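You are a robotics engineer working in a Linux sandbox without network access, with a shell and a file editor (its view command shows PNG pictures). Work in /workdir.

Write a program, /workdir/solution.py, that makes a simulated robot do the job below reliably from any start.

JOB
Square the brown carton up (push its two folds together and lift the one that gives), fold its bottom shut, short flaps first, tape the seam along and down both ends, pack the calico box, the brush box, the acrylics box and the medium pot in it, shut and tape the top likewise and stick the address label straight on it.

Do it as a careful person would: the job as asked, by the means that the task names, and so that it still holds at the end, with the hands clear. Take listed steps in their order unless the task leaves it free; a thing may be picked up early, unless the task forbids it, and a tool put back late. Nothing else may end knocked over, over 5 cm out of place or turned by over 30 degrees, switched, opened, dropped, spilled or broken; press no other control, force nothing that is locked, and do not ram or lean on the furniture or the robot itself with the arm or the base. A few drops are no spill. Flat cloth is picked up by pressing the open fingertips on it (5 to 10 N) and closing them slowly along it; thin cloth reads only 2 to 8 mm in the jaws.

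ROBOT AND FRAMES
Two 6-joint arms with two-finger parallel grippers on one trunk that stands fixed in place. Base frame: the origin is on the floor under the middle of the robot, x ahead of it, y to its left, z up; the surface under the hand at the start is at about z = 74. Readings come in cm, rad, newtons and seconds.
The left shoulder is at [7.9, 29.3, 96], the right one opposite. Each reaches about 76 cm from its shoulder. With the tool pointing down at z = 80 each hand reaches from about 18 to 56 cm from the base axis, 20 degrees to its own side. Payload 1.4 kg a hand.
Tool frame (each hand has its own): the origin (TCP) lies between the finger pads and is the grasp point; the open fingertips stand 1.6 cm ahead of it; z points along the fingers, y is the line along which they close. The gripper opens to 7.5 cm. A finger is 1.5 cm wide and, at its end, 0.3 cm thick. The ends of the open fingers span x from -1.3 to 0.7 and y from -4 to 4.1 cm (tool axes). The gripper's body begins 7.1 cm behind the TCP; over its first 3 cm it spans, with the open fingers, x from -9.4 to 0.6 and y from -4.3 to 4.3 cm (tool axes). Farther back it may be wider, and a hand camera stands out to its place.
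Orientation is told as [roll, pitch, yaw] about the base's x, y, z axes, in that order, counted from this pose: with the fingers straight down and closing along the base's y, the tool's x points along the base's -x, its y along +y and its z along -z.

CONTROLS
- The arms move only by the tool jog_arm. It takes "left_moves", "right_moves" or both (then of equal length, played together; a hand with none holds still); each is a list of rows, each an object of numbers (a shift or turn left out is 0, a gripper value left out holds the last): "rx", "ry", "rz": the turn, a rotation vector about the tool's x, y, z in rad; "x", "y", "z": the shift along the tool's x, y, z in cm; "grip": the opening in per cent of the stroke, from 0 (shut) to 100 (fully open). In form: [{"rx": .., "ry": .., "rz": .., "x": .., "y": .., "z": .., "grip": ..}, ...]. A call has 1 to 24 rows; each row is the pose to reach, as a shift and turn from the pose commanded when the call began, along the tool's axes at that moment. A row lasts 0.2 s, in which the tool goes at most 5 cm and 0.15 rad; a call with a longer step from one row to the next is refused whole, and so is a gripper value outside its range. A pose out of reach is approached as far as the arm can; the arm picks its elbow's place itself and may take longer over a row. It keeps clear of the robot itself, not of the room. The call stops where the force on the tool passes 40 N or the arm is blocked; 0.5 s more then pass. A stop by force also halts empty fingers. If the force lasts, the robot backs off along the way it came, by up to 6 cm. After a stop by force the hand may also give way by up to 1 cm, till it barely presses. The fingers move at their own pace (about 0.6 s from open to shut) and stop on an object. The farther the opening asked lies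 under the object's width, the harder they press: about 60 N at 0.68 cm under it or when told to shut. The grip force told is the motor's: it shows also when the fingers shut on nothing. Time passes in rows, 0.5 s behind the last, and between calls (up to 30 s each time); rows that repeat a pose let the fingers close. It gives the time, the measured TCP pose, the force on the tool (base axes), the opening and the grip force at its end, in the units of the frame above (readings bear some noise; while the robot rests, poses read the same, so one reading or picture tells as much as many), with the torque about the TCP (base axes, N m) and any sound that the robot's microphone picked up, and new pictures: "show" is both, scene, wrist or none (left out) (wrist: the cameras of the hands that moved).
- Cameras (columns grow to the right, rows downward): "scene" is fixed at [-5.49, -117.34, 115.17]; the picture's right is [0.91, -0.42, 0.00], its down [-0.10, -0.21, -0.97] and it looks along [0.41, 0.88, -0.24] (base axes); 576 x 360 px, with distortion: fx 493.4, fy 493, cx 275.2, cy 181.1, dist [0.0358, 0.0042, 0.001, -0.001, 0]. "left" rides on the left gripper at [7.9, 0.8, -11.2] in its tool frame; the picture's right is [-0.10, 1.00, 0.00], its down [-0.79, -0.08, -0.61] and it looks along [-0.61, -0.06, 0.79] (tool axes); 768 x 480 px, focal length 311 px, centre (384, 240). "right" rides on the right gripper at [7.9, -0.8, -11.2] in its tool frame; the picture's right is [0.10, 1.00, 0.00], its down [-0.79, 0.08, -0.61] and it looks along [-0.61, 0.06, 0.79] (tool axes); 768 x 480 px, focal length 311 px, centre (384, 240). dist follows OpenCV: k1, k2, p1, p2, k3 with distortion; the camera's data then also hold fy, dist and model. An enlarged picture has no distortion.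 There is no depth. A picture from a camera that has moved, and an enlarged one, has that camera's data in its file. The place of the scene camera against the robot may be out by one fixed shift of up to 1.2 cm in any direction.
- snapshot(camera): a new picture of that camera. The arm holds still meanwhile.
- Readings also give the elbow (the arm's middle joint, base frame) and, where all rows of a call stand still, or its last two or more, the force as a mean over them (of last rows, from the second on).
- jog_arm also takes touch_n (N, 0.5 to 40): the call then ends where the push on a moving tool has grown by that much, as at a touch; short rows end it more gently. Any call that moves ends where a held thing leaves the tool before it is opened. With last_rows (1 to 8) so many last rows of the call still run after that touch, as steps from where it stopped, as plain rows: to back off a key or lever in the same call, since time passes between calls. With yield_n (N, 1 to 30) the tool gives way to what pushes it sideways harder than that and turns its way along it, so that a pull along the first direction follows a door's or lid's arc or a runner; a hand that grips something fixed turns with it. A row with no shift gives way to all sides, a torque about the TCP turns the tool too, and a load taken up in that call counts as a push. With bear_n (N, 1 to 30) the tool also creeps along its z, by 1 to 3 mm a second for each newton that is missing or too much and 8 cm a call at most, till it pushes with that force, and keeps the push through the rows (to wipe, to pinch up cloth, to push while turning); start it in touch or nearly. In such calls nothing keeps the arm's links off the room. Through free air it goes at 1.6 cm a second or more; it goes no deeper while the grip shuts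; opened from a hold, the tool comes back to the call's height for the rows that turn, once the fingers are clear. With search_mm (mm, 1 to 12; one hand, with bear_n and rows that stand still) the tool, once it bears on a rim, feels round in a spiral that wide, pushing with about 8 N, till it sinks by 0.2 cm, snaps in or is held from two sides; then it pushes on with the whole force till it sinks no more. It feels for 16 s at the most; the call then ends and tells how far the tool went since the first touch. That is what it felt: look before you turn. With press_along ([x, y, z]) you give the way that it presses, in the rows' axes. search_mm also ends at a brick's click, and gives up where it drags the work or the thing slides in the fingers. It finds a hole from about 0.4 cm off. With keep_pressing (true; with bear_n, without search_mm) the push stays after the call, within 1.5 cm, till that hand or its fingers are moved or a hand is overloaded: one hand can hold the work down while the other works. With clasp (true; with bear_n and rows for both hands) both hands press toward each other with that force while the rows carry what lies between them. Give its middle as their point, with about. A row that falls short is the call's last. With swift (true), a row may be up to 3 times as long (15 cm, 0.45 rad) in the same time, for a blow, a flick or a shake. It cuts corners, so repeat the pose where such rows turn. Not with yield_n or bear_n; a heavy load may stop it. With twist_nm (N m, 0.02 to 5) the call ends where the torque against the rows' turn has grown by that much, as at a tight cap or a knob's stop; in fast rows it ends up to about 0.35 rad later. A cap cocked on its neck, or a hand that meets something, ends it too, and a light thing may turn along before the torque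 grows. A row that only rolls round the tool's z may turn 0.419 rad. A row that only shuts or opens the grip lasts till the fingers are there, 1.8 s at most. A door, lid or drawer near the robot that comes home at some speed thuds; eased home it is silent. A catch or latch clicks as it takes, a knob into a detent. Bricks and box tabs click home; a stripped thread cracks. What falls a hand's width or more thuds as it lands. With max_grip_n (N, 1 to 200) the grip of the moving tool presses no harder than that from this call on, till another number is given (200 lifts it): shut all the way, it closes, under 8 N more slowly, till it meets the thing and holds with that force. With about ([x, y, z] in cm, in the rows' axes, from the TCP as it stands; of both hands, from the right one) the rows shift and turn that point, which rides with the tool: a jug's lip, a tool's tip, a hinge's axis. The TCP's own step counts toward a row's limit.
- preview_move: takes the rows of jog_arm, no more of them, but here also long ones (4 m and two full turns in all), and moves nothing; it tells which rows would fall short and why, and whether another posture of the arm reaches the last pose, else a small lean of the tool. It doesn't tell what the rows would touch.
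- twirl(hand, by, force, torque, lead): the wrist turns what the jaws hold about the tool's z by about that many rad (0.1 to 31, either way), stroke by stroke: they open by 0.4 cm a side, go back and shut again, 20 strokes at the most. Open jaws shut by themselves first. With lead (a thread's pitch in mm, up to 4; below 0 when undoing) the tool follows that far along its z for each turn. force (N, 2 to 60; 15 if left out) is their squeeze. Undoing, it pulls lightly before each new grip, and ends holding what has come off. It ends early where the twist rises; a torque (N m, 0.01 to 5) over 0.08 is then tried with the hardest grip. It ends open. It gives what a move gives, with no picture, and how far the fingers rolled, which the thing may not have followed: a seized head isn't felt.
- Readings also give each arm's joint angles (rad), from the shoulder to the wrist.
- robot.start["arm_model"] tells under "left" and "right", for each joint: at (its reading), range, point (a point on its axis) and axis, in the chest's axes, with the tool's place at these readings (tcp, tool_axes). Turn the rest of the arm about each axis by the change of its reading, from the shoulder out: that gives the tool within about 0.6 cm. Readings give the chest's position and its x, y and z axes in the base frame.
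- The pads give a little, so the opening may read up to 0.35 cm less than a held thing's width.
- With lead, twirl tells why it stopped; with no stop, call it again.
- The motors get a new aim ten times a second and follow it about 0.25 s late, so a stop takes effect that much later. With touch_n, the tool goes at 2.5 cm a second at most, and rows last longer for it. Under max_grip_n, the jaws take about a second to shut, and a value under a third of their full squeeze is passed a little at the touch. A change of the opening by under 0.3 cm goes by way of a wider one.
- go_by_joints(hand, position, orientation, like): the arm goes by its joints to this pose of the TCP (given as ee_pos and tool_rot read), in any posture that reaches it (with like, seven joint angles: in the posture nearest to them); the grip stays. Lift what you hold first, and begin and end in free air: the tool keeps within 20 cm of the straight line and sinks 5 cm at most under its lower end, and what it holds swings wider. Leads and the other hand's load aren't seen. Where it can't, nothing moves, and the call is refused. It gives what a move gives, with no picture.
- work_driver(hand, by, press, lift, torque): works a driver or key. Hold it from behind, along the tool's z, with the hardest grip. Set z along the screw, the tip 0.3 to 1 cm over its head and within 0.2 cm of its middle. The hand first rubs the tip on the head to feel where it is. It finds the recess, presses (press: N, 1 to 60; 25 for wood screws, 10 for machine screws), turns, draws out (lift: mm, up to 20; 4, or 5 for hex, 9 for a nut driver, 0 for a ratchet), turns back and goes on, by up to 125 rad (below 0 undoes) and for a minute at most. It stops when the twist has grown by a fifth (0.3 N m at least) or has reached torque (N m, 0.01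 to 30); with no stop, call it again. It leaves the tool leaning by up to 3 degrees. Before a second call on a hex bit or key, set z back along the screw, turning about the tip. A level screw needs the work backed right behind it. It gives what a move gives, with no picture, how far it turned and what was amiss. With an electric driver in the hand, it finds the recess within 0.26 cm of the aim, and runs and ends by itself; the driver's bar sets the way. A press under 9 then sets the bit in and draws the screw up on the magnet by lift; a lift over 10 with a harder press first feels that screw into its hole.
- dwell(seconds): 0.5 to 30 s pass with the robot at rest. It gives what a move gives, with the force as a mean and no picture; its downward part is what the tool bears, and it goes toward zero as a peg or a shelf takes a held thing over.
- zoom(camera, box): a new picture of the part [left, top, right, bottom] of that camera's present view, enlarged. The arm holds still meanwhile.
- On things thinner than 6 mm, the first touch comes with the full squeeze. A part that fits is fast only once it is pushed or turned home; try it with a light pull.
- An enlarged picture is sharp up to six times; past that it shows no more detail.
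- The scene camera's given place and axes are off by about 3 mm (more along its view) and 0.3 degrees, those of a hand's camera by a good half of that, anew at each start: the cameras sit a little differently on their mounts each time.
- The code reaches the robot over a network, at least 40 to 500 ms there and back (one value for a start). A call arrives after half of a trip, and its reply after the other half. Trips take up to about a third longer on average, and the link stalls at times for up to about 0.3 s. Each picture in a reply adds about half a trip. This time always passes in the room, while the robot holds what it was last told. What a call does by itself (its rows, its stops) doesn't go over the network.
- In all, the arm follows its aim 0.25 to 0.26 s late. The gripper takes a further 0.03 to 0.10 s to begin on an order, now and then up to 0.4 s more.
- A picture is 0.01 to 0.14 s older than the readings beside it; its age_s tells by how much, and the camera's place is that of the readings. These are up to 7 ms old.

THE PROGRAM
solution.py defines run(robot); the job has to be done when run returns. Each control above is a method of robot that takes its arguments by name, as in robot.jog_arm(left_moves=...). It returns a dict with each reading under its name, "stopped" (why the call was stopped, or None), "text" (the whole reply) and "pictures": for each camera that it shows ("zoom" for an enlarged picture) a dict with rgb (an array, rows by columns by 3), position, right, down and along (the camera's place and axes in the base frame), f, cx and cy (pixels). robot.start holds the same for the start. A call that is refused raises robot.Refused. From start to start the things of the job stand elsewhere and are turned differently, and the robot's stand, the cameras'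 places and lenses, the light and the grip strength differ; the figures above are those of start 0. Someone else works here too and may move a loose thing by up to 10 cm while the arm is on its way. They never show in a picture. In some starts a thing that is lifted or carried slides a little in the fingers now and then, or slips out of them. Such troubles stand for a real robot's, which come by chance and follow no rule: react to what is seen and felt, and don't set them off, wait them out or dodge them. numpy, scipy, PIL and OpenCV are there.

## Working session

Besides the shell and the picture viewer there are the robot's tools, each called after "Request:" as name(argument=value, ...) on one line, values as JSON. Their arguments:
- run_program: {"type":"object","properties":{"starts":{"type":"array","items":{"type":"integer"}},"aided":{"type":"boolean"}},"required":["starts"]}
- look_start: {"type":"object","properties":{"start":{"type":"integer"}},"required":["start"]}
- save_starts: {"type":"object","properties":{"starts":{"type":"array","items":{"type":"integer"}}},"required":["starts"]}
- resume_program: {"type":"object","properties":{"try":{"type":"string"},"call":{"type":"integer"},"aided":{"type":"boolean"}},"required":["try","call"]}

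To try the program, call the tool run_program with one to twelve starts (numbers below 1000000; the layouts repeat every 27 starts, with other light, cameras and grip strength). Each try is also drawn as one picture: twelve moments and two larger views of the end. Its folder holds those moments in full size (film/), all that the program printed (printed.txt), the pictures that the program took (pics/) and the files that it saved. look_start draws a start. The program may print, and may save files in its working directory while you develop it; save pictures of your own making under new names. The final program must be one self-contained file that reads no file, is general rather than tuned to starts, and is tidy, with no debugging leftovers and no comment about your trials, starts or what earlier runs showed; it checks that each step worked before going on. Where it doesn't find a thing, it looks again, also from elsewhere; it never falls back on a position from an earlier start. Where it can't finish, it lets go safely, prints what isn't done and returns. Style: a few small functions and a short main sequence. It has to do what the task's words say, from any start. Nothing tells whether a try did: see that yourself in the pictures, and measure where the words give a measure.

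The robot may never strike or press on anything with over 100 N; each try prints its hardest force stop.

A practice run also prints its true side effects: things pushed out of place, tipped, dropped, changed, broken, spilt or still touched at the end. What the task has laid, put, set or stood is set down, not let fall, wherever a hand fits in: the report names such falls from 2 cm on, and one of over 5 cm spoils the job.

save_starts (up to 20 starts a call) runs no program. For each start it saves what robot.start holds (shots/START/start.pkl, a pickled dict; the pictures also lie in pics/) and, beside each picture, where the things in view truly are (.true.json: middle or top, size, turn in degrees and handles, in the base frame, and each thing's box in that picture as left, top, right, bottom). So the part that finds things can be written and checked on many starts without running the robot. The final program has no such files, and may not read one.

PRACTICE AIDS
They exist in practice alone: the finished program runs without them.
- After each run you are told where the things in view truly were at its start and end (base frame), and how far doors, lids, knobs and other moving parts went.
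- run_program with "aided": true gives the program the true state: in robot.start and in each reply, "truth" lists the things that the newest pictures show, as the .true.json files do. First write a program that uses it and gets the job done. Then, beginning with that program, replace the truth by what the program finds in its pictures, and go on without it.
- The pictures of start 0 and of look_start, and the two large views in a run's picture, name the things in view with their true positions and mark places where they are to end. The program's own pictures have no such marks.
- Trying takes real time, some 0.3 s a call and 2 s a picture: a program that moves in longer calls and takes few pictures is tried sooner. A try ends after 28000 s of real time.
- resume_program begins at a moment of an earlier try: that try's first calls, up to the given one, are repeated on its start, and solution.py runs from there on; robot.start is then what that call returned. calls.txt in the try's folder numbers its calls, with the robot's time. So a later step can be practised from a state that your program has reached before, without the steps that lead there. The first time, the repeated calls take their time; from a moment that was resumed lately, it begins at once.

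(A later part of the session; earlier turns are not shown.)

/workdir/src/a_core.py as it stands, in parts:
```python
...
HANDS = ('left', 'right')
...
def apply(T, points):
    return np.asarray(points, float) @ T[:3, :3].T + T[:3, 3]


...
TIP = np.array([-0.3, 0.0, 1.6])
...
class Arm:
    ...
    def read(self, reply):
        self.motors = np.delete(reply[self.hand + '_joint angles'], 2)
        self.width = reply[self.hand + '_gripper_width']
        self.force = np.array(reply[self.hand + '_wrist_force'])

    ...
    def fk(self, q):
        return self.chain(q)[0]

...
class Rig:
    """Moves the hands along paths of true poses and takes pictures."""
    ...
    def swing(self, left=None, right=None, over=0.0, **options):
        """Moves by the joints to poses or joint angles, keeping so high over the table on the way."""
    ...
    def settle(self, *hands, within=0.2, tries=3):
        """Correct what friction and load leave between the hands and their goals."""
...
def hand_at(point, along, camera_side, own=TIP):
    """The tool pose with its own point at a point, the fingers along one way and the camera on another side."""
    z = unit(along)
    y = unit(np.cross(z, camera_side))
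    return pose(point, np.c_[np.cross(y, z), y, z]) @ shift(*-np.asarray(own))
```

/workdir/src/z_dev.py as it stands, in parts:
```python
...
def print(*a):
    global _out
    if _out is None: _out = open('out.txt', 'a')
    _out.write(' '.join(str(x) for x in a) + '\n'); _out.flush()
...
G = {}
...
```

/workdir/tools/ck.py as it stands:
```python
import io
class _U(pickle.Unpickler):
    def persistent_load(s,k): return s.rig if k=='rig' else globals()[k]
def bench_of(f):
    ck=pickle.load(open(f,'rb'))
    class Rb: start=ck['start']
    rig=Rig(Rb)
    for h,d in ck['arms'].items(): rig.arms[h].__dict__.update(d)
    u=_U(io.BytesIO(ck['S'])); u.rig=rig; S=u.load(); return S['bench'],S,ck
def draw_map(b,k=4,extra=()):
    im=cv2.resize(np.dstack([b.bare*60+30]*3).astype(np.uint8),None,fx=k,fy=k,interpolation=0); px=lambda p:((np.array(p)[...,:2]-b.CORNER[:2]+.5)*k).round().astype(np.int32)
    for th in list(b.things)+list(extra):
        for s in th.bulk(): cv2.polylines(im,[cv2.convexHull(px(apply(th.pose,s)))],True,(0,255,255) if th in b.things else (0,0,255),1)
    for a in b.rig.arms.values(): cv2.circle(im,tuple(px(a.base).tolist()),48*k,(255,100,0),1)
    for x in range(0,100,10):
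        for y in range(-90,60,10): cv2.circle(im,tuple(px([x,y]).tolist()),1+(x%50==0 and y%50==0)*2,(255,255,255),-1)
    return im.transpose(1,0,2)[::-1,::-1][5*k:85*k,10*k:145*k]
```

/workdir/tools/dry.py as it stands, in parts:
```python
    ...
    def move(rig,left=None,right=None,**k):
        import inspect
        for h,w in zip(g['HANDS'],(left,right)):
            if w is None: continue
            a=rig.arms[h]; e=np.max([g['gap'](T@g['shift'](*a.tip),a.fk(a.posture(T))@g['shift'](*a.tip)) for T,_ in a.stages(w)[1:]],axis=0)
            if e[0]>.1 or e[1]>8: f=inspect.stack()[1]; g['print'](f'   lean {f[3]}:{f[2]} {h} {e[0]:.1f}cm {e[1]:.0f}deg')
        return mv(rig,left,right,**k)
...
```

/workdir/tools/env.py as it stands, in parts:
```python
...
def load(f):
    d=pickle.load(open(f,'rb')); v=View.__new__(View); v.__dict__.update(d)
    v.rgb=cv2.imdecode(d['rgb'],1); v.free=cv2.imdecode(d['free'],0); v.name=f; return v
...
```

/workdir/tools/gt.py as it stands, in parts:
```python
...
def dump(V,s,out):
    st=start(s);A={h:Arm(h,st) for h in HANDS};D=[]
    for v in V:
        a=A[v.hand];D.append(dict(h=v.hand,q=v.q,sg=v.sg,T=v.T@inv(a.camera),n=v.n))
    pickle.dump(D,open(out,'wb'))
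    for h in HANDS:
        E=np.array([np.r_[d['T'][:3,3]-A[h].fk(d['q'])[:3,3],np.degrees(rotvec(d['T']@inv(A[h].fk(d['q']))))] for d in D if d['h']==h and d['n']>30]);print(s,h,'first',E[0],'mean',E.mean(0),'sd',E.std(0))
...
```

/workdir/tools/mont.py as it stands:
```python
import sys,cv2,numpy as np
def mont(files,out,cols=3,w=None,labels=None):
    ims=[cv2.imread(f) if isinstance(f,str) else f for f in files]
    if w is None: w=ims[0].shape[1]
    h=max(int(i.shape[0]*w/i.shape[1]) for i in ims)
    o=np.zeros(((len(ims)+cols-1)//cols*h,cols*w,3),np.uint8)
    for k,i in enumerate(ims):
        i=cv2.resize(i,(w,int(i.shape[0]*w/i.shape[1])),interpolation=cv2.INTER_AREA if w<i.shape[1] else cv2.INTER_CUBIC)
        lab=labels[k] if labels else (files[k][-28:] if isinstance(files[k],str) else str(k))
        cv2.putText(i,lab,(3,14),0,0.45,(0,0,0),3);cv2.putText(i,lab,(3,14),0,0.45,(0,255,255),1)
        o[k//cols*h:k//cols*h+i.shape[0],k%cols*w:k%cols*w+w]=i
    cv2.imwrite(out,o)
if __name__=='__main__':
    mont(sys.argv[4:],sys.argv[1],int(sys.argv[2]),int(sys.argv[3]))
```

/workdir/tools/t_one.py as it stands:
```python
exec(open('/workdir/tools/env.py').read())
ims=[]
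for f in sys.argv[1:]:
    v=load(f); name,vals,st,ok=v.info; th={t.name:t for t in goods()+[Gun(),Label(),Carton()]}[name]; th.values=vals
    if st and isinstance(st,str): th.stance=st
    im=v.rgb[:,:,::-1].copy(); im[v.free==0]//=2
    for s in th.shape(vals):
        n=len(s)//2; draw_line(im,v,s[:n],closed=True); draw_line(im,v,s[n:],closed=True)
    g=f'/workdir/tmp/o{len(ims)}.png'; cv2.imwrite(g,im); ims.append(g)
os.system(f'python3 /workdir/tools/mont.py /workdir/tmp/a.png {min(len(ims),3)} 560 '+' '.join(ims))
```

View /workdir/tmp/a.png

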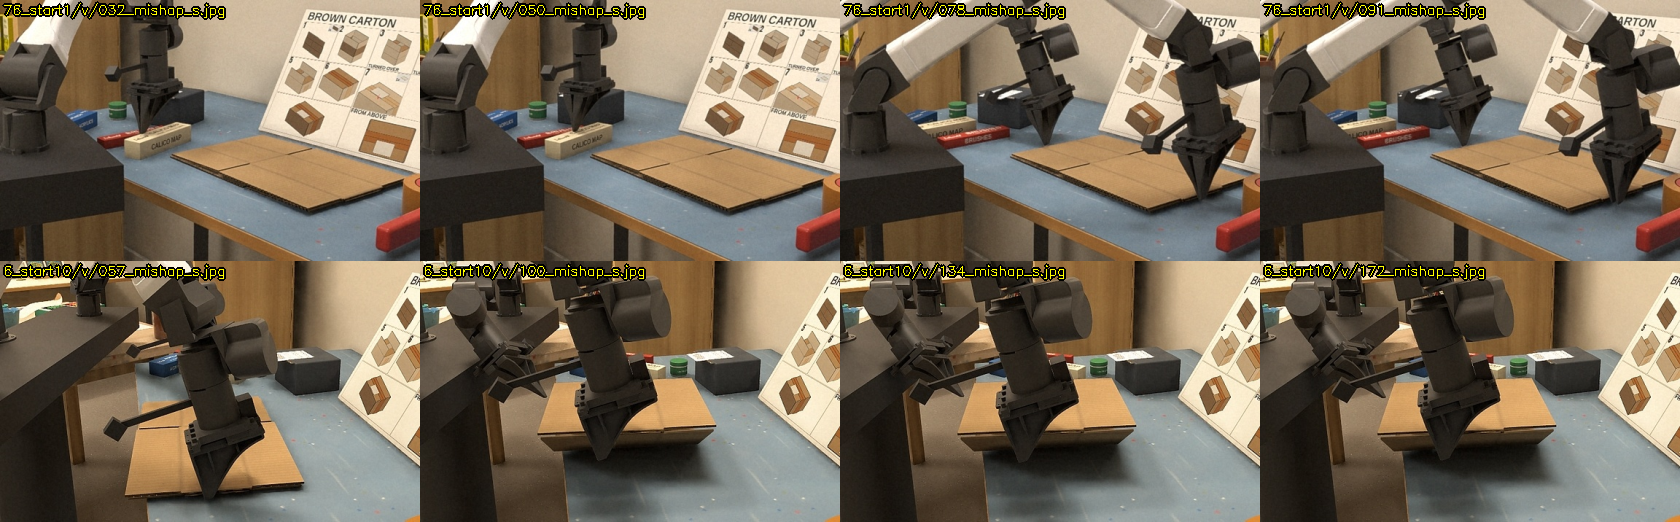

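```bash
cd /workdir && cat > tools/log.py <<'E'
# python3 tools/log.py rundir hand first last
exec(open('/workdir/tools/env.py').read()); exec(open('/workdir/tools/ck.py').read())
np.set_printoptions(precision=1)
d='/workdir/runs/'+sys.argv[1]; cks=glob.glob(d+'/ck_*.pkl') or glob.glob('/workdir/runs/*_'+sys.argv[1][4:]+'/ck_cal.pkl'); b,S,ck=bench_of(sorted(cks)[-1])
for n,k,r in pickle.load(open(d+'/log.pkl','rb')):
    if int(sys.argv[3])<=n<=int(sys.argv[4]) and 'left_ee_pos' in r:
        for h,a in b.rig.arms.items():
            if h[0] in sys.argv[2]: a.read(r); T=a.fk(a.motors+a.offset); print(n,h[0],'q',' '.join(f'{x:.2f}' for x in a.motors),'tip',apply(T,TIP)-[0,0,74],'w',a.width,'F',a.force)
E
python3 tools/log.py 076_start1 l 25 31; python3 tools/log.py 076_start1 l 46 49;  python3 tools/log.py 076_start1 lr 63 68; python3 tools/log.py 076_start1 r 76 77; python3 tools/log.py 076_start10 lr 54 56
python3 - <<'E'
exec(open('/workdir/tools/env.py').read()); exec(open('/workdir/tools/ck.py').read())
for f in sorted(glob.glob('/workdir/runs/076_start10/v/0[2-6]*_f*.pkl')):
    v=load(f); print(f[-12:],v.hand,[(k[:3],t['centre'],t['yaw']) for k,t in v.truth.items() if k[:3] in('acr','bru')])
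for s in(1,10):
    b,S,ck=bench_of(f'/workdir/runs/076_start{s}/ck_cal.pkl'); print([(np.degrees(a.offset),a.drift) for a in b.rig.arms.values()])
X=[]
for f in glob.glob('/workdir/runs/07*/log.pkl'):
    for n,k,r in pickle.load(open(f,'rb')):
        if 'left_ee_pos' in r:
            for h in HANDS: X.append((r[h+'_joint angles'][3],np.linalg.norm(r[h+'_wrist_force'])))
X=np.array(X)
for a in np.arange(.4,1.6,.1): m=(X[:,0]>=a)&(X[:,0]<a+.1); print(f'{a:.1f}',m.sum(),np.percentile(X[m,1],[50,90,100]) if m.any() else '')
E
```

```text
25 l q -0.32 -0.53 1.86 1.24 1.53 0.05 tip [26.6 36.4 33.7] w 7.49 F [ 1.3 -0.6  0.8]
27 l q -0.32 -0.53 1.86 1.24 1.53 0.05 tip [26.6 36.4 33.7] w 7.49 F [ 0.9 -0.5  1.9]
28 l q -0.32 -0.53 1.86 1.24 1.53 0.05 tip [26.6 36.4 33.7] w 7.49 F [ 1.2 -0.7  0.9]
29 l q -0.32 -0.53 1.86 1.24 1.53 0.05 tip [26.6 36.4 33.7] w 7.49 F [ 2.6 -0.8  2.1]
30 l q -0.32 -0.53 1.86 1.24 1.53 0.05 tip [26.6 36.4 33.7] w 7.49 F [1.2 0.2 1.4]
31 l q -0.32 -0.53 1.86 1.24 1.53 0.05 tip [26.6 36.4 33.7] w 7.49 F [ 0.6 -0.2  1.7]
46 l q -0.31 -0.53 1.86 1.26 1.54 0.06 tip [26.1 36.2 33.5] w 7.49 F [ 0.  -1.   1.6]
47 l q -0.31 -0.53 1.86 1.26 1.54 0.06 tip [26.1 36.2 33.5] w 7.49 F [ 1.2 -0.9  0.4]
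48 l q -0.31 -0.53 1.86 1.26 1.54 0.06 tip [26.1 36.2 33.5] w 7.49 F [ 1.3 -0.4  0.7]
49 l q -0.31 -0.53 1.86 1.26 1.54 0.06 tip [26.1 36.2 33.5] w 7.49 F [0.8 0.1 0.7]
63 l q -0.32 -0.53 1.85 1.26 1.52 0.05 tip [26.2 36.2 33.6] w 7.49 F [ 1.1 -1.2  1.2]
63 r q 0.58 1.18 0.72 1.32 1.34 0.13 tip [41.6  0.2  4.9] w 5.57 F [-4.2 -2.7  0.6]
64 l q -0.32 -0.53 1.86 1.26 1.52 0.05 tip [26.2 36.2 33.5] w 7.49 F [ 0.  -0.5  1.3]
64 r q 0.55 1.19 0.69 1.35 1.36 0.08 tip [42.4 -1.4  5. ] w 5.57 F [-2.3 -1.1  0.5]
65 l q -0.32 -0.53 1.86 1.26 1.52 0.05 tip [26.2 36.2 33.5] w 7.49 F [0.6 0.2 1.1]
65 r q 0.58 1.17 0.73 1.33 1.34 0.12 tip [41.2 -0.1  5.1] w 5.57 F [ 0.5 -1.1  0. ]
66 l q -0.32 -0.53 1.86 1.26 1.52 0.05 tip [26.2 36.2 33.6] w 7.49 F [1.  0.  0.7]
66 r q 0.59 1.22 0.81 1.23 1.34 0.14 tip [40.3 -0.   0.7] w 5.57 F [ 1.4 -2.1  5.3]
67 l q -0.32 -0.53 1.86 1.26 1.52 0.05 tip [26.2 36.2 33.6] w 7.49 F [0.4 0.4 1. ]
67 r q 0.59 1.22 0.81 1.22 1.34 0.14 tip [40.6  0.2  0.6] w 3.9 F [ 1.  -0.8  5.7]
68 l q -0.32 -0.53 1.86 1.26 1.52 0.05 tip [26.1 36.2 33.5] w 7.49 F [1.6 0.4 0.6]
68 r q 0.86 1.06 1.08 1.01 1.39 0.66 tip [30.8 10.2  1.7] w 3.9 F [-2.5 -1.7  0.4]
76 r q -0.24 1.31 0.55 1.14 1.51 -0.43 tip [ 57.  -43.9   1.8] w 0.0 F [0.5 0.3 0.2]
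77 r q -0.24 1.28 0.65 1.04 1.52 -0.44 tip [ 57.3 -44.2   1. ] w 0.0 F [-4.   1.   0.5]
54 l q 0.76 1.04 1.09 0.61 1.65 1.04 tip [ 45.4 -10.    1.9] w 0.0 F [ 0.2 -1.7  0.7]
54 r q -0.39 1.09 0.97 0.85 1.47 -0.52 tip [ 54.2 -50.3   2.2] w 0.0 F [1.6 0.4 1. ]
55 l q 0.79 1.13 0.98 0.61 1.64 1.06 tip [ 45.6 -12.2   0.6] w 0.0 F [-6.1 12.8  2.4]
55 r q -0.35 1.07 1.09 0.75 1.48 -0.47 tip [ 53.7 -47.8  -0.1] w 0.0 F [  3.6 -11.    2.1]
56 l q 0.78 0.80 1.65 0.29 1.65 1.07 tip [39.5 -5.8  0.5] w 0.0 F [0.7 0.5 2.1]
56 r q -0.27 0.78 1.67 0.46 1.52 -0.40 tip [ 47.2 -42.4  -0. ] w 0.0 F [ 1.  -1.  -0.1]
023_fcal.pkl right [('bru', [44.4, 0.4, 75.0], 13.0), ('acr', [33.1, 7.5, 75.7], 5.0)]
025_fcal.pkl left [('bru', [44.4, 0.4, 75.0], 13.0), ('acr', [33.1, 7.5, 75.7], 5.0)]
036_fcal.pkl left [('bru', [44.2, 2.0, 75.0], 6.0), ('acr', [30.9, 16.1, 75.7], 56.0)]
038_fbru.pkl left [('bru', [44.2, 2.0, 75.0], 6.0), ('acr', [30.9, 16.1, 75.7], 56.0)]
040_fbru.pkl left [('bru', [44.2, 2.0, 75.0], 6.0), ('acr', [30.9, 16.1, 75.7], 56.0)]
051_fbru.pkl left [('bru', [38.5, 22.8, 75.5], -18.0), ('acr', [30.9, 16.1, 75.7], 56.0)]
053_fcar.pkl right [('bru', [38.5, 22.8, 75.5], -18.0), ('acr', [30.9, 16.1, 75.7], 56.0)]
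064_fcar.pkl left [('bru', [38.5, 22.8, 75.5], -18.0), ('acr', [30.9, 16.1, 75.7], 56.0)]
067_fcar.pkl right [('bru', [38.5, 22.8, 75.5], -18.0), ('acr', [30.9, 16.1, 75.7], 56.0)]
[(array([ 0.6 ,  0.6 , -0.18, -2.72,  1.64, -1.88]), array([-1.19, -0.25,  0.68])), (array([-0.23,  0.43, -0.47, -5.98,  0.84, -2.02]), array([-2.6 ,  0.36,  0.35]))]
[(array([-0.03,  0.51, -0.03,  2.  , -1.61, -2.41]), array([0.99, 0.23, 0.18])), (array([-0.01,  0.56, -0.94, -0.9 ,  1.51, -4.47]), array([-0.74,  0.65, -0.04]))]
0.4 33 [ 8.36 17.02 17.97]
0.5 50 [4.35 8.82 9.76]
0.6 28 [ 4.48 16.01 16.6 ]
0.7 25 [3.7  6.7  9.33]
0.8 48 [2.98 5.35 8.97]
0.9 76 [ 3.78 10.08 14.38]
1.0 29 [ 3.23  7.16 13.86]
1.1 54 [3.15 4.09 7.2 ]
1.2 53 [ 3.43 16.52 17.22]
1.3 31 [ 3.    5.46 15.63]
1.4 18 [2.15 3.25 7.75]
1.5 23 [ 3.91  9.53 10.63]
1.6 52 [ 2.27 10.14 20.19]
```

```bash
cd /workdir && python3 tools/log.py 076_start1 r 25 31; python3 tools/log.py 076_start1 r 43 49;  python3 tools/log.py 076_start10 l 24 34; python3 tools/log.py 076_start10 l 39 49; python3 tools/log.py 074_start0 r 191 198; python3 tools/log.py 074_start0 r 242 249; python3 tools/t_one.py runs/076_start10/v/{025,036,051}_f*.pkl
```

```text
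25 r q 0.73 0.82 1.18 1.23 1.57 0.27 tip [34.9 -0.8  9.9] w 7.49 F [-2.9 -1.8 -0.2]
27 r q 0.73 0.90 1.27 1.09 1.57 0.23 tip [34.6 -1.2  4.3] w 5.6 F [0.1 0.4 0.4]
28 r q 0.70 0.88 1.26 1.11 1.54 0.22 tip [35.5 -1.8  5.4] w 5.6 F [-0.2 -0.1 -1.7]
29 r q 0.72 0.90 1.24 1.12 1.56 0.26 tip [34.9 -1.   5.1] w 5.6 F [-3.2 -2.4 -0.1]
30 r q 0.73 0.91 1.27 1.07 1.57 0.26 tip [34.8 -1.   3.6] w 5.6 F [ 0.5 -0.1 14.1]
31 r q 0.73 0.91 1.26 1.06 1.58 0.26 tip [35.1 -1.   3.6] w 0.06 F [ 0.4 -1.7 14.2]
43 r q 0.67 0.95 0.95 1.38 1.55 0.20 tip [37.6 -2.1 10. ] w 7.49 F [-2.2 -2.6 -0.9]
45 r q 0.67 1.02 1.05 1.18 1.55 0.20 tip [38.2 -1.5  4. ] w 5.6 F [0.3 1.4 0.4]
46 r q 0.67 1.00 1.02 1.23 1.57 0.14 tip [38.7 -1.9  5.5] w 5.6 F [-0.5  0.  -2. ]
47 r q 0.69 1.01 1.04 1.20 1.54 0.19 tip [37.6 -0.6  4.8] w 5.6 F [-0.3 -0.5  0.1]
48 r q 0.69 1.02 1.07 1.16 1.54 0.20 tip [37.7 -0.5  3.6] w 5.6 F [ 0.2  0.5 13.3]
49 r q 0.69 1.01 1.07 1.14 1.55 0.20 tip [37.9 -0.5  3.7] w 0.0 F [ 0.9 -0.9 13.8]
24 l q 0.83 0.84 1.17 0.87 1.87 0.88 tip [41.7 -5.2  8.9] w 7.49 F [-0.3  0.9  0.4]
26 l q 0.78 0.97 1.09 0.78 1.85 0.81 tip [45.2 -5.   4.7] w 5.6 F [-2.3  2.4  0.3]
27 l q 0.81 0.99 1.06 0.83 1.83 0.85 tip [43.6 -6.4  4.6] w 5.6 F [-3.2  3.   0.3]
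28 l q 0.76 0.99 1.07 0.79 1.86 0.81 tip [45.9 -4.3  4.5] w 5.6 F [ 2.4 -4.  -1. ]
29 l q 0.75 1.08 1.03 0.72 1.86 0.79 tip [47.3 -4.5  0.9] w 5.6 F [-3.1  2.4  0.6]
30 l q 0.75 1.08 1.03 0.71 1.86 0.78 tip [47.5 -4.7  1. ] w 3.85 F [-2.6  1.2  0.5]
31 l q 0.49 0.65 1.78 0.31 1.58 0.04 tip [45.3  9.6  2.6] w 3.88 F [ 0.6 -1.7  3.4]
32 l q 0.49 0.67 1.79 0.27 1.58 0.04 tip [45.4  9.5  1.6] w 3.85 F [-0.8 -0.4  8.1]
33 l q 0.48 0.70 1.80 0.25 1.58 0.03 tip [45.1  9.8  0.3] w 5.95 F [-2.3  0.1  5.7]
34 l q 0.48 0.58 1.73 0.41 1.58 0.03 tip [46.   9.4  6.3] w 5.95 F [ 0.6 -0.4  0. ]
39 l q 0.62 0.87 1.07 1.01 1.72 0.76 tip [45.6  1.8  9.3] w 7.46 F [-1.6  1.2  0.2]
41 l q 0.61 0.95 1.16 0.86 1.72 0.71 tip [46.1  2.7  3.9] w 4.55 F [ 0.1 -0.6  0.4]
42 l q 0.64 0.95 1.11 0.91 1.70 0.75 tip [45.   0.8  4.9] w 4.55 F [-2.1  1.9  0.1]
43 l q 0.60 0.96 1.12 0.89 1.72 0.72 tip [46.7  2.7  4.4] w 4.55 F [ 0.2 -0.7  1. ]
44 l q 0.59 1.03 1.13 0.79 1.72 0.70 tip [47.5  2.6  0.6] w 4.55 F [0.3 0.5 0.4]
45 l q 0.59 1.03 1.13 0.79 1.72 0.70 tip [47.6  2.6  0.6] w 2.9 F [-0.9  0.3  3.2]
46 l q 0.30 0.57 1.92 0.45 1.59 0.16 tip [41.4 19.   2.4] w 2.9 F [-0.9  0.   4.4]
47 l q 0.30 0.58 1.92 0.43 1.59 0.15 tip [41.4 19.   1.9] w 2.87 F [-1.7  1.  13.8]
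48 l q 0.30 0.63 1.93 0.38 1.59 0.15 tip [41.5 19.   0.1] w 4.93 F [-0.8 -0.4  8.6]
49 l q 0.29 0.50 1.86 0.54 1.59 0.14 tip [42.5 18.9  5.9] w 4.97 F [0.4 0.1 0.7]
191 r q 0.94 0.95 0.96 1.09 1.98 0.49 tip [38.6  6.4  9.9] w 7.5 F [-0.3 -1.6  1. ]
193 r q 0.88 1.12 0.80 1.05 1.96 0.40 tip [42.3  6.7  5.4] w 5.61 F [-2.4 -3.6  0.3]
194 r q 0.88 1.13 0.82 1.03 1.99 0.40 tip [42.3  6.1  4.7] w 5.61 F [-0.2  0.3  1. ]
195 r q 0.88 1.13 0.81 1.06 1.99 0.44 tip [42.2  5.7  4.7] w 5.61 F [-2.2 -2.7  0.1]
196 r q 0.85 1.22 0.78 0.99 1.99 0.38 tip [43.8  5.5  1.4] w 5.58 F [-3.8 -4.4  2.8]
197 r q 0.85 1.22 0.78 0.97 1.98 0.37 tip [44.1  5.9  1.4] w 3.93 F [-2.8 -2.3  1. ]
198 r q 0.34 0.70 0.99 1.34 1.89 0.96 tip [ 48.9 -17.5  19.6] w 3.93 F [-0.7  0.8 -1.4]
242 r q 1.15 0.92 1.04 0.90 1.86 1.09 tip [28.5 19.   9.4] w 7.44 F [-1.4 -2.5  0.4]
244 r q 1.10 1.08 0.89 0.84 1.82 1.02 tip [31.7 20.5  5.6] w 6.84 F [-1.6 -2.4  0.9]
245 r q 1.10 1.09 0.92 0.83 1.87 1.02 tip [32.2 19.5  4.5] w 6.84 F [0.  0.3 1.9]
246 r q 1.10 1.10 0.90 0.83 1.85 1.06 tip [32.  20.4  4.8] w 6.84 F [-1.6 -3.3  1. ]
247 r q 1.09 1.22 0.78 0.84 1.83 1.01 tip [32.9 20.9  1.7] w 6.87 F [-2.8 -5.6  2.8]
248 r q 1.09 1.22 0.78 0.83 1.83 1.00 tip [33.2 21.1  1.7] w 5.58 F [-1.7 -1.7  2.3]
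249 r q 0.34 0.70 1.00 1.33 1.92 0.93 tip [ 49.  -18.2  19.3] w 5.46 F [-0.7  0.4 -1.9]
```

View /workdir/tmp/a.png

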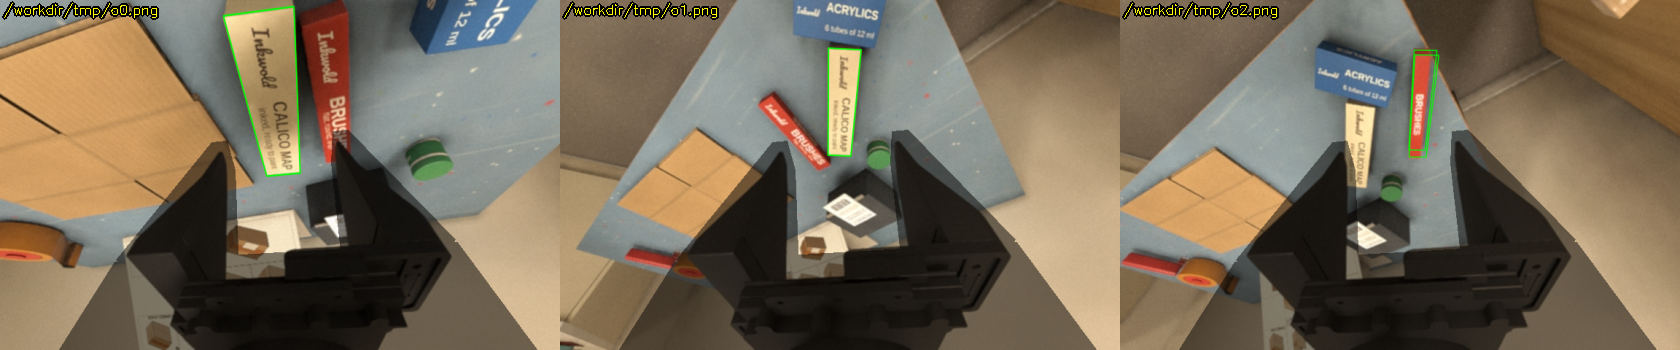

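```bash
cd /workdir && python3 - <<'E'
exec(open('/workdir/tools/env.py').read())
np.set_printoptions(precision=1)
for f in sorted(glob.glob('/workdir/runs/0[567][0-9]*/ck_cal.pkl'))[-24::2]:
    ck=pickle.load(open(f,'rb')); print(f[14:25],*[np.degrees(a['sent']-a['motors']) for a in ck['arms'].values()],'| off',*[np.degrees(a['offset'])[3:] for a in ck['arms'].values()])
print([np.degrees(a['lead']) for a in ck['arms'].values()])
E
grep -n "PLAY\|play" -r exp tools --include=*.py -l | head -20
```

```text
059_start10 [ 0.   0.7 -0.8 -0.5  0.9 -0.8] [ 0.1  1.6 -1.3 -1.  -0.8  0.9] | off [ 1.8 -1.5 -2.2] [-0.9  1.5 -4.4]
059_start17 [ 0.3  0.8 -0.8 -1.   0.7 -0.7] [ 0.4  0.4  0.6 -1.3 -1.   1. ] | off [-0.8 -2.2 -1.2] [3.8 0.8 4.8]
059_start21 [-0.1  0.8 -0.2 -1.3  0.9 -0.8] [ 0.1  1.4 -1.  -0.9 -0.7  0.6] | off [ 1.9 -1.2 -2.9] [0.8 0.4 0.3]
059_start4/ [ 0.3  0.9 -0.7 -0.7  0.7 -0.6] [-0.   0.6  0.  -1.  -0.9  0.4] | off [ 0.6 -1.3  1.8] [-1.5  1.8  2.7]
060_start0/ [ 0.4  1.3 -1.7 -0.2  1.1 -0.5] [-0.1  1.  -0.6 -0.9 -1.   0.6] | off [ 0.1 -2.2 -0.2] [-1.4 -2.8  6.2]
073_start11 [ 0.2  1.2 -1.7  0.   0.7 -0.5] [-0.1  1.2 -0.9 -0.4 -1.1  0.4] | off [1.  2.2 0.1] [ 1.4  1.3 -0.3]
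073_start15 [ 0.2  1.  -0.9 -0.7  0.8 -0.9] [ 0.1  2.4 -2.8  0.3 -0.6  0.4] | off [3.  1.4 4.7] [-0.4  1.   1. ]
073_start2/ [ 0.3  1.  -0.6 -1.2  0.8 -0.9] [-0.1  0.6  0.2 -1.2 -1.1  0.7] | off [-3.  -0.1 -2.4] [-0.   2.8  0.1]
073_start23 [ 0.2  1.2 -1.5 -0.4  0.7 -0.6] [-0.2  0.9 -0.4 -0.7 -1.1  0.5] | off [-0.3  0.  -0.4] [3.2 2.3 0.3]
073_start5/ [ 0.3  1.2 -1.5 -0.3  0.8 -0.7] [-0.1  1.1 -0.8 -0.8 -1.   0.5] | off [ 0.1 -0.6 -0.5] [ 0.2  2.  -2.7]
073_start8/ [ 0.2  0.5 -0.5 -0.7  0.8 -0.8] [-0.1  0.5  0.4 -1.4 -1.1  0.5] | off [-4.7  1.2  2. ] [-2.1 -0.5  3.6]
076_start1/ [ 0.2  1.1 -1.3 -0.6  0.9 -0.6] [-0.1  1.  -0.9 -0.8 -1.1  0.2] | off [-2.7  1.6 -1.9] [-6.   0.8 -2. ]
[array([ 0.8,  1.3, -1.2, -1.4,  1.3, -1.6]), array([-0.8,  1.3, -1.2, -1.4, -1.3,  1.6])]
exp/t.py
tools/dry.py
tools/gt.py
tools/evalcal.py
```

```bash
cd /workdir && cat > exp/fr.py <<'E'
def experiment(rig,S):
    rng=np.random.default_rng(1); D=[]
    f=Rig.send
    def send(r,rows,hands,**k):
        b={h:(a.sent.copy(),a.motors.copy()) for h,a in r.arms.items()}; o=f(r,rows,hands,**k)
        D.append((G['kind'],{h:(*b[h],a.sent.copy(),a.motors.copy(),a.goal.copy(),a.lead.copy()) for h,a in r.arms.items()})); return o
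    Rig.send=send
    P=lambda a:hand_at([41,-a.side*22,88]+rng.uniform(-3.5,3.5,3),[.25,0,-1]+rng.uniform(-.06,.06,3),[-1,rng.uniform(-.1,.1),0])
    G['kind']='swing'; rig.swing(*map(P,rig.arms.values()),hold=3)
    for i in range(10):
        G['kind']='move'; rig.move(*map(P,rig.arms.values()),speed=(7,15)[i%2],hold=1+i%2)
        G['kind']='settle'; rig.settle(*HANDS,tries=2)
    pickle.dump(D,open('fr.pkl','wb'))
E
./mk exp/fr.py
```

```text
07:41:27
```

Request:
run_program(starts=[0,1,10,15], aided=true)

```text
start 0: the program ran to its end; ended at 39 s after 31 calls; force stops 0; side effects: none; picture: runs/077_start0/film.png
truly, at the start (base frame, cm): brown carton middle [52.0, -15.9, 74.2], turned -97.0 degrees; calico box middle [40.8, 2.0, 75.8], turned 14.0 degrees; brown carton inside top [47.8, -15.3, 81.8], turned -97.0 degrees; brush box middle [42.7, 11.3, 75.0], turned 22.0 degrees; acrylics box middle [30.5, 20.4, 75.7], turned 176.0 degrees; medium pot middle [58.1, 25.1, 75.9], turned -75.0 degrees; address label middle [61.5, 11.3, 81.5], turned -99.0 degrees; brown carton front bottom flap middle [43.4, -14.8, 74.2], turned to 0.0 degrees (shut 90.0, open 0.0); brown carton back bottom flap middle [41.5, -29.6, 75.1], turned to 0.0 degrees (shut 90.0, open 0.0); brown carton left bottom flap middle [44.3, -11.3, 74.8], turned to 0.0 degrees (shut 90.0, open 0.0); brown carton right bottom flap middle [41.5, -33.2, 74.4], turned to -0.0 degrees (shut 90.0, open 0.0); brown carton back wall middle [50.1, -30.7, 75.1], turned to 178.0 degrees (shut 90.0, open 0.0); brown carton left wall middle [52.5, -12.4, 74.8], turned to 2.0 degrees (shut 90.0, open 0.0); brown carton right wall middle [49.7, -34.2, 74.4], turned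 to 2.0 degrees (shut 90.0, open 0.0); brown carton front top flap middle [60.6, -17.0, 74.2], turned to 0.0 degrees (shut 90.0, open 0.0); brown carton back top flap middle [58.7, -31.8, 75.1], turned to 0.0 degrees (shut 90.0, open 0.0)
truly, at the end (base frame, cm): brown carton middle [52.0, -15.9, 74.2], turned -97.0 degrees; calico box middle [40.8, 2.0, 75.8], turned 14.0 degrees; brown carton inside top [47.8, -15.3, 81.8], turned -97.0 degrees; brush box middle [42.7, 11.3, 75.0], turned 22.0 degrees; acrylics box middle [30.5, 20.4, 75.7], turned 176.0 degrees; medium pot middle [58.1, 25.1, 75.9], turned -75.0 degrees; address label middle [61.5, 11.3, 81.5], turned -99.0 degrees; brown carton back bottom flap middle [41.5, -29.6, 75.1], turned to 0.0 degrees (shut 90.0, open 0.0); brown carton front bottom flap middle [43.4, -14.8, 74.2], turned to 0.0 degrees (shut 90.0, open 0.0); brown carton left bottom flap middle [44.3, -11.3, 74.8], turned to 0.0 degrees (shut 90.0, open 0.0); brown carton back wall middle [50.1, -30.7, 75.1], turned to 178.0 degrees (shut 90.0, open 0.0); brown carton right bottom flap middle [41.5, -33.2, 74.4], turned to -0.0 degrees (shut 90.0, open 0.0); brown carton left wall middle [52.5, -12.4, 74.8], turned to 2.0 degrees (shut 90.0, open 0.0); brown carton right wall middle [49.7, -34.2, 74.4], turned to 2.0 degrees (shut 90.0, open 0.0); brown carton back top flap middle [58.7, -31.8, 75.1], turned to 0.0 degrees (shut 90.0, open 0.0); brown carton front top flap middle [60.6, -17.0, 74.2], turned to 0.0 degrees (shut 90.0, open 0.0)
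truly, parts that move: brown carton front bottom flap turns from 90 (shut) to 0 (open) degrees: 0 at the start, 0 to 0 on the way, 0 at the end; brown carton back bottom flap turns from 90 (shut) to 0 (open) degrees: 0 at the start, 0 to 0 on the way, 0 at the end; brown carton left bottom flap turns from 90 (shut) to 0 (open) degrees: 0 at the start, 0 to 0 on the way, 0 at the end; brown carton right bottom flap turns from 90 (shut) to 0 (open) degrees: -0 at the start, -0 to -0 on the way, -0 at the end; brown carton back wall turns from 90 (shut) to 0 (open) degrees: 178 at the start, 178 to 178 on the way, 178 at the end; brown carton left wall turns from 90 (shut) to 0 (open) degrees: 2 at the start, 2 to 2 on the way, 2 at the end; brown carton right wall turns from 90 (shut) to 0 (open) degrees: 2 at the start, 2 to 2 on the way, 2 at the end; brown carton front top flap turns from 90 (shut) to 0 (open) degrees: 0 at the start, 0 to 0 on the way, 0 at the end

start 1: the program ran to its end; ended at 41 s after 31 calls; force stops 0; side effects: none; picture: runs/077_start1/film.png
truly, at the start (base frame, cm): brown carton middle [52.3, -15.9, 74.2], turned -78.0 degrees; calico box middle [35.0, -1.7, 75.8], turned 29.0 degrees; brown carton inside top [48.1, -16.8, 81.8], turned -78.0 degrees; brush box middle [35.4, 5.4, 75.0], turned 13.0 degrees; acrylics box middle [26.8, 19.9, 75.7], turned -138.0 degrees; medium pot middle [38.7, 26.0, 75.9], turned -125.0 degrees; address label middle [45.8, 15.9, 81.5], turned -57.0 degrees; brown carton left bottom flap middle [43.5, -14.2, 74.8], turned to 0.0 degrees (shut 90.0, open 0.0); brown carton front bottom flap middle [43.8, -17.7, 74.2], turned to 0.0 degrees (shut 90.0, open 0.0); brown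 carton left wall middle [51.5, -12.5, 74.8], turned to 2.0 degrees (shut 90.0, open 0.0); brown carton back bottom flap middle [47.0, -32.4, 75.1], turned to 0.0 degrees (shut 90.0, open 0.0); label feeder middle [49.0, 17.9, 77.7], turned -57.0 degrees; brown carton left top flap middle [59.6, -10.8, 74.8], turned to 0.0 degrees (shut 90.0, open 0.0); brown carton right bottom flap middle [48.1, -35.7, 74.4], turned to -0.0 degrees (shut 90.0, open 0.0); brown carton front top flap middle [60.7, -14.1, 74.2], turned to 0.0 degrees (shut 90.0, open 0.0); brown carton back wall middle [55.4, -30.6, 75.1], turned to 178.0 degrees (shut 90.0, open 0.0)
truly, at the end (base frame, cm): brown carton middle [52.3, -15.9, 74.2], turned -78.0 degrees; calico box middle [35.0, -1.7, 75.8], turned 29.0 degrees; brown carton inside top [48.1, -16.8, 81.8], turned -78.0 degrees; brush box middle [35.4, 5.4, 75.0], turned 13.0 degrees; acrylics box middle [26.8, 19.9, 75.7], turned -138.0 degrees; medium pot middle [38.7, 26.0, 75.9], turned -125.0 degrees; address label middle [45.8, 15.9, 81.5], turned -57.0 degrees; brown carton front bottom flap middle [43.8, -17.7, 74.2], turned to 0.0 degrees (shut 90.0, open 0.0); brown carton left bottom flap middle [43.5, -14.2, 74.8], turned to 0.0 degrees (shut 90.0, open 0.0); label feeder middle [49.0, 17.9, 77.7], turned -57.0 degrees; brown carton back bottom flap middle [47.0, -32.4, 75.1], turned to 0.0 degrees (shut 90.0, open 0.0); brown carton left wall middle [51.5, -12.5, 74.8], turned to 2.0 degrees (shut 90.0, open 0.0); brown carton right bottom flap middle [48.1, -35.7, 74.4], turned to -0.0 degrees (shut 90.0, open 0.0); brown carton back wall middle [55.4, -30.6, 75.1], turned to 178.0 degrees (shut 90.0, open 0.0); brown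 carton right wall middle [56.2, -34.0, 74.4], turned to 2.0 degrees (shut 90.0, open 0.0); brown carton front top flap middle [60.7, -14.1, 74.2], turned to 0.0 degrees (shut 90.0, open 0.0)
truly, parts that move: brown carton left bottom flap turns from 90 (shut) to 0 (open) degrees: 0 at the start, 0 to 0 on the way, 0 at the end; brown carton front bottom flap turns from 90 (shut) to 0 (open) degrees: 0 at the start, 0 to 0 on the way, 0 at the end; brown carton left wall turns from 90 (shut) to 0 (open) degrees: 2 at the start, 2 to 2 on the way, 2 at the end; brown carton back bottom flap turns from 90 (shut) to 0 (open) degrees: 0 at the start, 0 to 0 on the way, 0 at the end; brown carton left top flap turns from 90 (shut) to 0 (open) degrees: 0 at the start, 0 to 0 on the way, 0 at the end; brown carton right bottom flap turns from 90 (shut) to 0 (open) degrees: -0 at the start, -0 to -0 on the way, -0 at the end; brown carton front top flap turns from 90 (shut) to 0 (open) degrees: 0 at the start, 0 to 0 on the way, 0 at the end; brown carton back wall turns from 90 (shut) to 0 (open) degrees: 178 at the start, 178 to 178 on the way, 178 at the end

start 10: the program ran to its end; ended at 52 s after 31 calls; force stops 0; side effects: none; picture: runs/077_start10/film.png
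truly, at the start (base frame, cm): brown carton middle [49.7, -22.2, 74.2], turned -78.0 degrees; calico box middle [43.6, -5.1, 75.8], turned 3.0 degrees; brown carton inside top [45.6, -23.0, 81.8], turned -78.0 degrees; brush box middle [44.4, 0.4, 75.0], turned 13.0 degrees; acrylics box middle [33.1, 7.5, 75.7], turned 5.0 degrees; medium pot middle [53.3, 13.7, 75.9], turned 61.0 degrees; address label middle [60.4, 4.8, 81.5], turned -70.0 degrees; brown carton left bottom flap middle [41.0, -20.4, 74.8], turned to 0.0 degrees (shut 90.0, open 0.0); brown carton front bottom flap middle [41.3, -23.9, 74.2], turned to 0.0 degrees (shut 90.0, open 0.0); brown carton left wall middle [49.0, -18.7, 74.8], turned to 2.0 degrees (shut 90.0, open 0.0); brown carton back bottom flap middle [44.3, -38.6, 75.1], turned to 0.0 degrees (shut 90.0, open 0.0); brown carton right bottom flap middle [45.4, -42.0, 74.4], turned to -0.0 degrees (shut 90.0, open 0.0); brown carton left top flap middle [57.1, -17.1, 74.8], turned to 0.0 degrees (shut 90.0, open 0.0); brown carton back wall middle [52.7, -36.9, 75.1], turned to 178.0 degrees (shut 90.0, open 0.0); brown carton front top flap middle [58.2, -20.4, 74.2], turned to 0.0 degrees (shut 90.0, open 0.0); label feeder middle [64.0, 6.1, 77.7], turned -70.0 degrees
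truly, at the end (base frame, cm): brown carton middle [49.7, -22.2, 74.2], turned -78.0 degrees; calico box middle [43.6, -5.1, 75.8], turned 3.0 degrees; brown carton inside top [45.6, -23.0, 81.8], turned -78.0 degrees; brush box middle [44.4, 0.4, 75.0], turned 13.0 degrees; acrylics box middle [33.1, 7.5, 75.7], turned 5.0 degrees; medium pot middle [53.3, 13.7, 75.9], turned 61.0 degrees; address label middle [60.4, 4.8, 81.5], turned -70.0 degrees; brown carton left bottom flap middle [41.0, -20.4, 74.8], turned to 0.0 degrees (shut 90.0, open 0.0); brown carton front bottom flap middle [41.3, -23.9, 74.2], turned to 0.0 degrees (shut 90.0, open 0.0); brown carton left wall middle [49.0, -18.7, 74.8], turned to 2.0 degrees (shut 90.0, open 0.0); brown carton left top flap middle [57.1, -17.1, 74.8], turned to 0.0 degrees (shut 90.0, open 0.0); brown carton back bottom flap middle [44.3, -38.6, 75.1], turned to 0.0 degrees (shut 90.0, open 0.0); brown carton front top flap middle [58.2, -20.4, 74.2], turned to 0.0 degrees (shut 90.0, open 0.0); brown carton back wall middle [52.7, -36.9, 75.1], turned to 178.0 degrees (shut 90.0, open 0.0); brown carton right bottom flap middle [45.4, -42.0, 74.4], turned to -0.0 degrees (shut 90.0, open 0.0); brown carton right wall middle [53.5, -40.3, 74.4], turned to 2.0 degrees (shut 90.0, open 0.0)
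truly, parts that move: brown carton left bottom flap turns from 90 (shut) to 0 (open) degrees: 0 at the start, 0 to 0 on the way, 0 at the end; brown carton front bottom flap turns from 90 (shut) to 0 (open) degrees: 0 at the start, 0 to 0 on the way, 0 at the end; brown carton left wall turns from 90 (shut) to 0 (open) degrees: 2 at the start, 2 to 2 on the way, 2 at the end; brown carton back bottom flap turns from 90 (shut) to 0 (open) degrees: 0 at the start, 0 to 0 on the way, 0 at the end; brown carton right bottom flap turns from 90 (shut) to 0 (open) degrees: -0 at the start, -0 to -0 on the way, -0 at the end; brown carton left top flap turns from 90 (shut) to 0 (open) degrees: 0 at the start, 0 to 0 on the way, 0 at the end; brown carton back wall turns from 90 (shut) to 0 (open) degrees: 178 at the start, 178 to 178 on the way, 178 at the end; brown carton front top flap turns from 90 (shut) to 0 (open) degrees: 0 at the start, 0 to 0 on the way, 0 at the end

start 15: the program ran to its end; ended at 38 s after 31 calls; force stops 0; side effects: none; picture: runs/077_start15/film.png
truly, at the start (base frame, cm): brown carton middle [48.3, -6.8, 74.2], turned -78.0 degrees; calico box middle [36.6, 11.3, 75.8], turned 3.0 degrees; brown carton inside top [44.2, -7.7, 81.8], turned -78.0 degrees; brush box middle [36.8, 19.6, 75.0], turned 37.0 degrees; acrylics box middle [28.2, 30.4, 75.7], turned 1.0 degrees; medium pot middle [50.7, 33.6, 75.9], turned -124.0 degrees; address label middle [57.5, 22.1, 81.5], turned -77.0 degrees; brown carton left bottom flap middle [39.5, -5.1, 74.8], turned to 0.0 degrees (shut 90.0, open 0.0); brown carton front bottom flap middle [39.9, -8.6, 74.2], turned to 0.0 degrees (shut 90.0, open 0.0); brown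 carton left wall middle [47.6, -3.4, 74.8], turned to 2.0 degrees (shut 90.0, open 0.0); brown carton back bottom flap middle [43.0, -23.3, 75.1], turned to 0.0 degrees (shut 90.0, open 0.0); brown carton right bottom flap middle [44.1, -26.6, 74.4], turned to -0.0 degrees (shut 90.0, open 0.0); brown carton back wall middle [51.4, -21.5, 75.1], turned to 178.0 degrees (shut 90.0, open 0.0); brown carton left top flap middle [55.6, -1.7, 74.8], turned to 0.0 degrees (shut 90.0, open 0.0); brown carton front top flap middle [56.8, -5.0, 74.2], turned to 0.0 degrees (shut 90.0, open 0.0); label feeder middle [61.2, 23.0, 77.7], turned -77.0 degrees
truly, at the end (base frame, cm): brown carton middle [48.3, -6.8, 74.2], turned -78.0 degrees; calico box middle [36.6, 11.3, 75.8], turned 3.0 degrees; brown carton inside top [44.2, -7.7, 81.8], turned -78.0 degrees; brush box middle [36.8, 19.6, 75.0], turned 37.0 degrees; acrylics box middle [28.2, 30.4, 75.7], turned 1.0 degrees; medium pot middle [50.7, 33.6, 75.9], turned -124.0 degrees; address label middle [57.5, 22.1, 81.5], turned -77.0 degrees; brown carton back bottom flap middle [43.0, -23.3, 75.1], turned to 0.0 degrees (shut 90.0, open 0.0); brown carton right bottom flap middle [44.1, -26.6, 74.4], turned to -0.0 degrees (shut 90.0, open 0.0); brown carton back wall middle [51.4, -21.5, 75.1], turned to 178.0 degrees (shut 90.0, open 0.0); brown carton right wall middle [52.1, -24.9, 74.4], turned to 2.0 degrees (shut 90.0, open 0.0); brown carton front bottom flap middle [39.9, -8.6, 74.2], turned to 0.0 degrees (shut 90.0, open 0.0); brown carton left bottom flap middle [39.5, -5.1, 74.8], turned to 0.0 degrees (shut 90.0, open 0.0); brown carton back top flap middle [59.9, -19.7, 75.1], turned to 0.0 degrees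 (shut 90.0, open 0.0); brown carton right top flap middle [60.2, -23.2, 74.4], turned to -0.0 degrees (shut 90.0, open 0.0); brown carton left wall middle [47.6, -3.4, 74.8], turned to 2.0 degrees (shut 90.0, open 0.0)
truly, parts that move: brown carton left bottom flap turns from 90 (shut) to 0 (open) degrees: 0 at the start, 0 to 0 on the way, 0 at the end; brown carton front bottom flap turns from 90 (shut) to 0 (open) degrees: 0 at the start, 0 to 0 on the way, 0 at the end; brown carton left wall turns from 90 (shut) to 0 (open) degrees: 2 at the start, 2 to 2 on the way, 2 at the end; brown carton back bottom flap turns from 90 (shut) to 0 (open) degrees: 0 at the start, 0 to 0 on the way, 0 at the end; brown carton right bottom flap turns from 90 (shut) to 0 (open) degrees: -0 at the start, -0 to -0 on the way, -0 at the end; brown carton back wall turns from 90 (shut) to 0 (open) degrees: 178 at the start, 178 to 178 on the way, 178 at the end; brown carton left top flap turns from 90 (shut) to 0 (open) degrees: 0 at the start, 0 to 0 on the way, 0 at the end; brown carton front top flap turns from 90 (shut) to 0 (open) degrees: 0 at the start, 0 to 0 on the way, 0 at the end
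```

```bash
cd /workdir && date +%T && cat > tmp/t2.py <<'E'
exec(open('/workdir/tools/env.py').read())
import matplotlib; matplotlib.use('Agg'); import matplotlib.pyplot as plt
F=sorted(glob.glob(sorted(glob.glob('/workdir/runs/*'))[-1].split('_')[0]+'_*/fr.pkl'))
fig,ax=plt.subplots(len(F),6,figsize=(16,8))
for i,f in enumerate(F):
    D=pickle.load(open(f,'rb'))[1:]
    for h,c in zip(HANDS,'br'):
        X=np.degrees(np.array([d[h] for k,d in D])); mv=np.array([k=='move' for k,d in D])
        for j in range(6):
            for m,s in((mv,'o'),(~mv,'x')): ax[i,j].plot(np.clip((X[:,3]-X[:,1])[m,j],-5,5),(X[:,2]-X[:,3])[m,j],c+s,ms=4)
            ax[i,j].grid(True); ax[i,j].set_title(f.split('/')[-2]+f' J{j+1}',fontsize=8); ax[i,j].set_ylim(-2.5 if j in(1,2) else -1.5,2.5 if j in(1,2) else 1.5)
plt.tight_layout(); plt.savefig('/workdir/tmp/a.png',dpi=100)
E
python3 tmp/t2.py
```

```text
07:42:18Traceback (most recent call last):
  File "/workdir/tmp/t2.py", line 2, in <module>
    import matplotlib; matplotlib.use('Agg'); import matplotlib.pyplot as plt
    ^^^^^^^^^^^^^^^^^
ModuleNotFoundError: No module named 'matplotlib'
```

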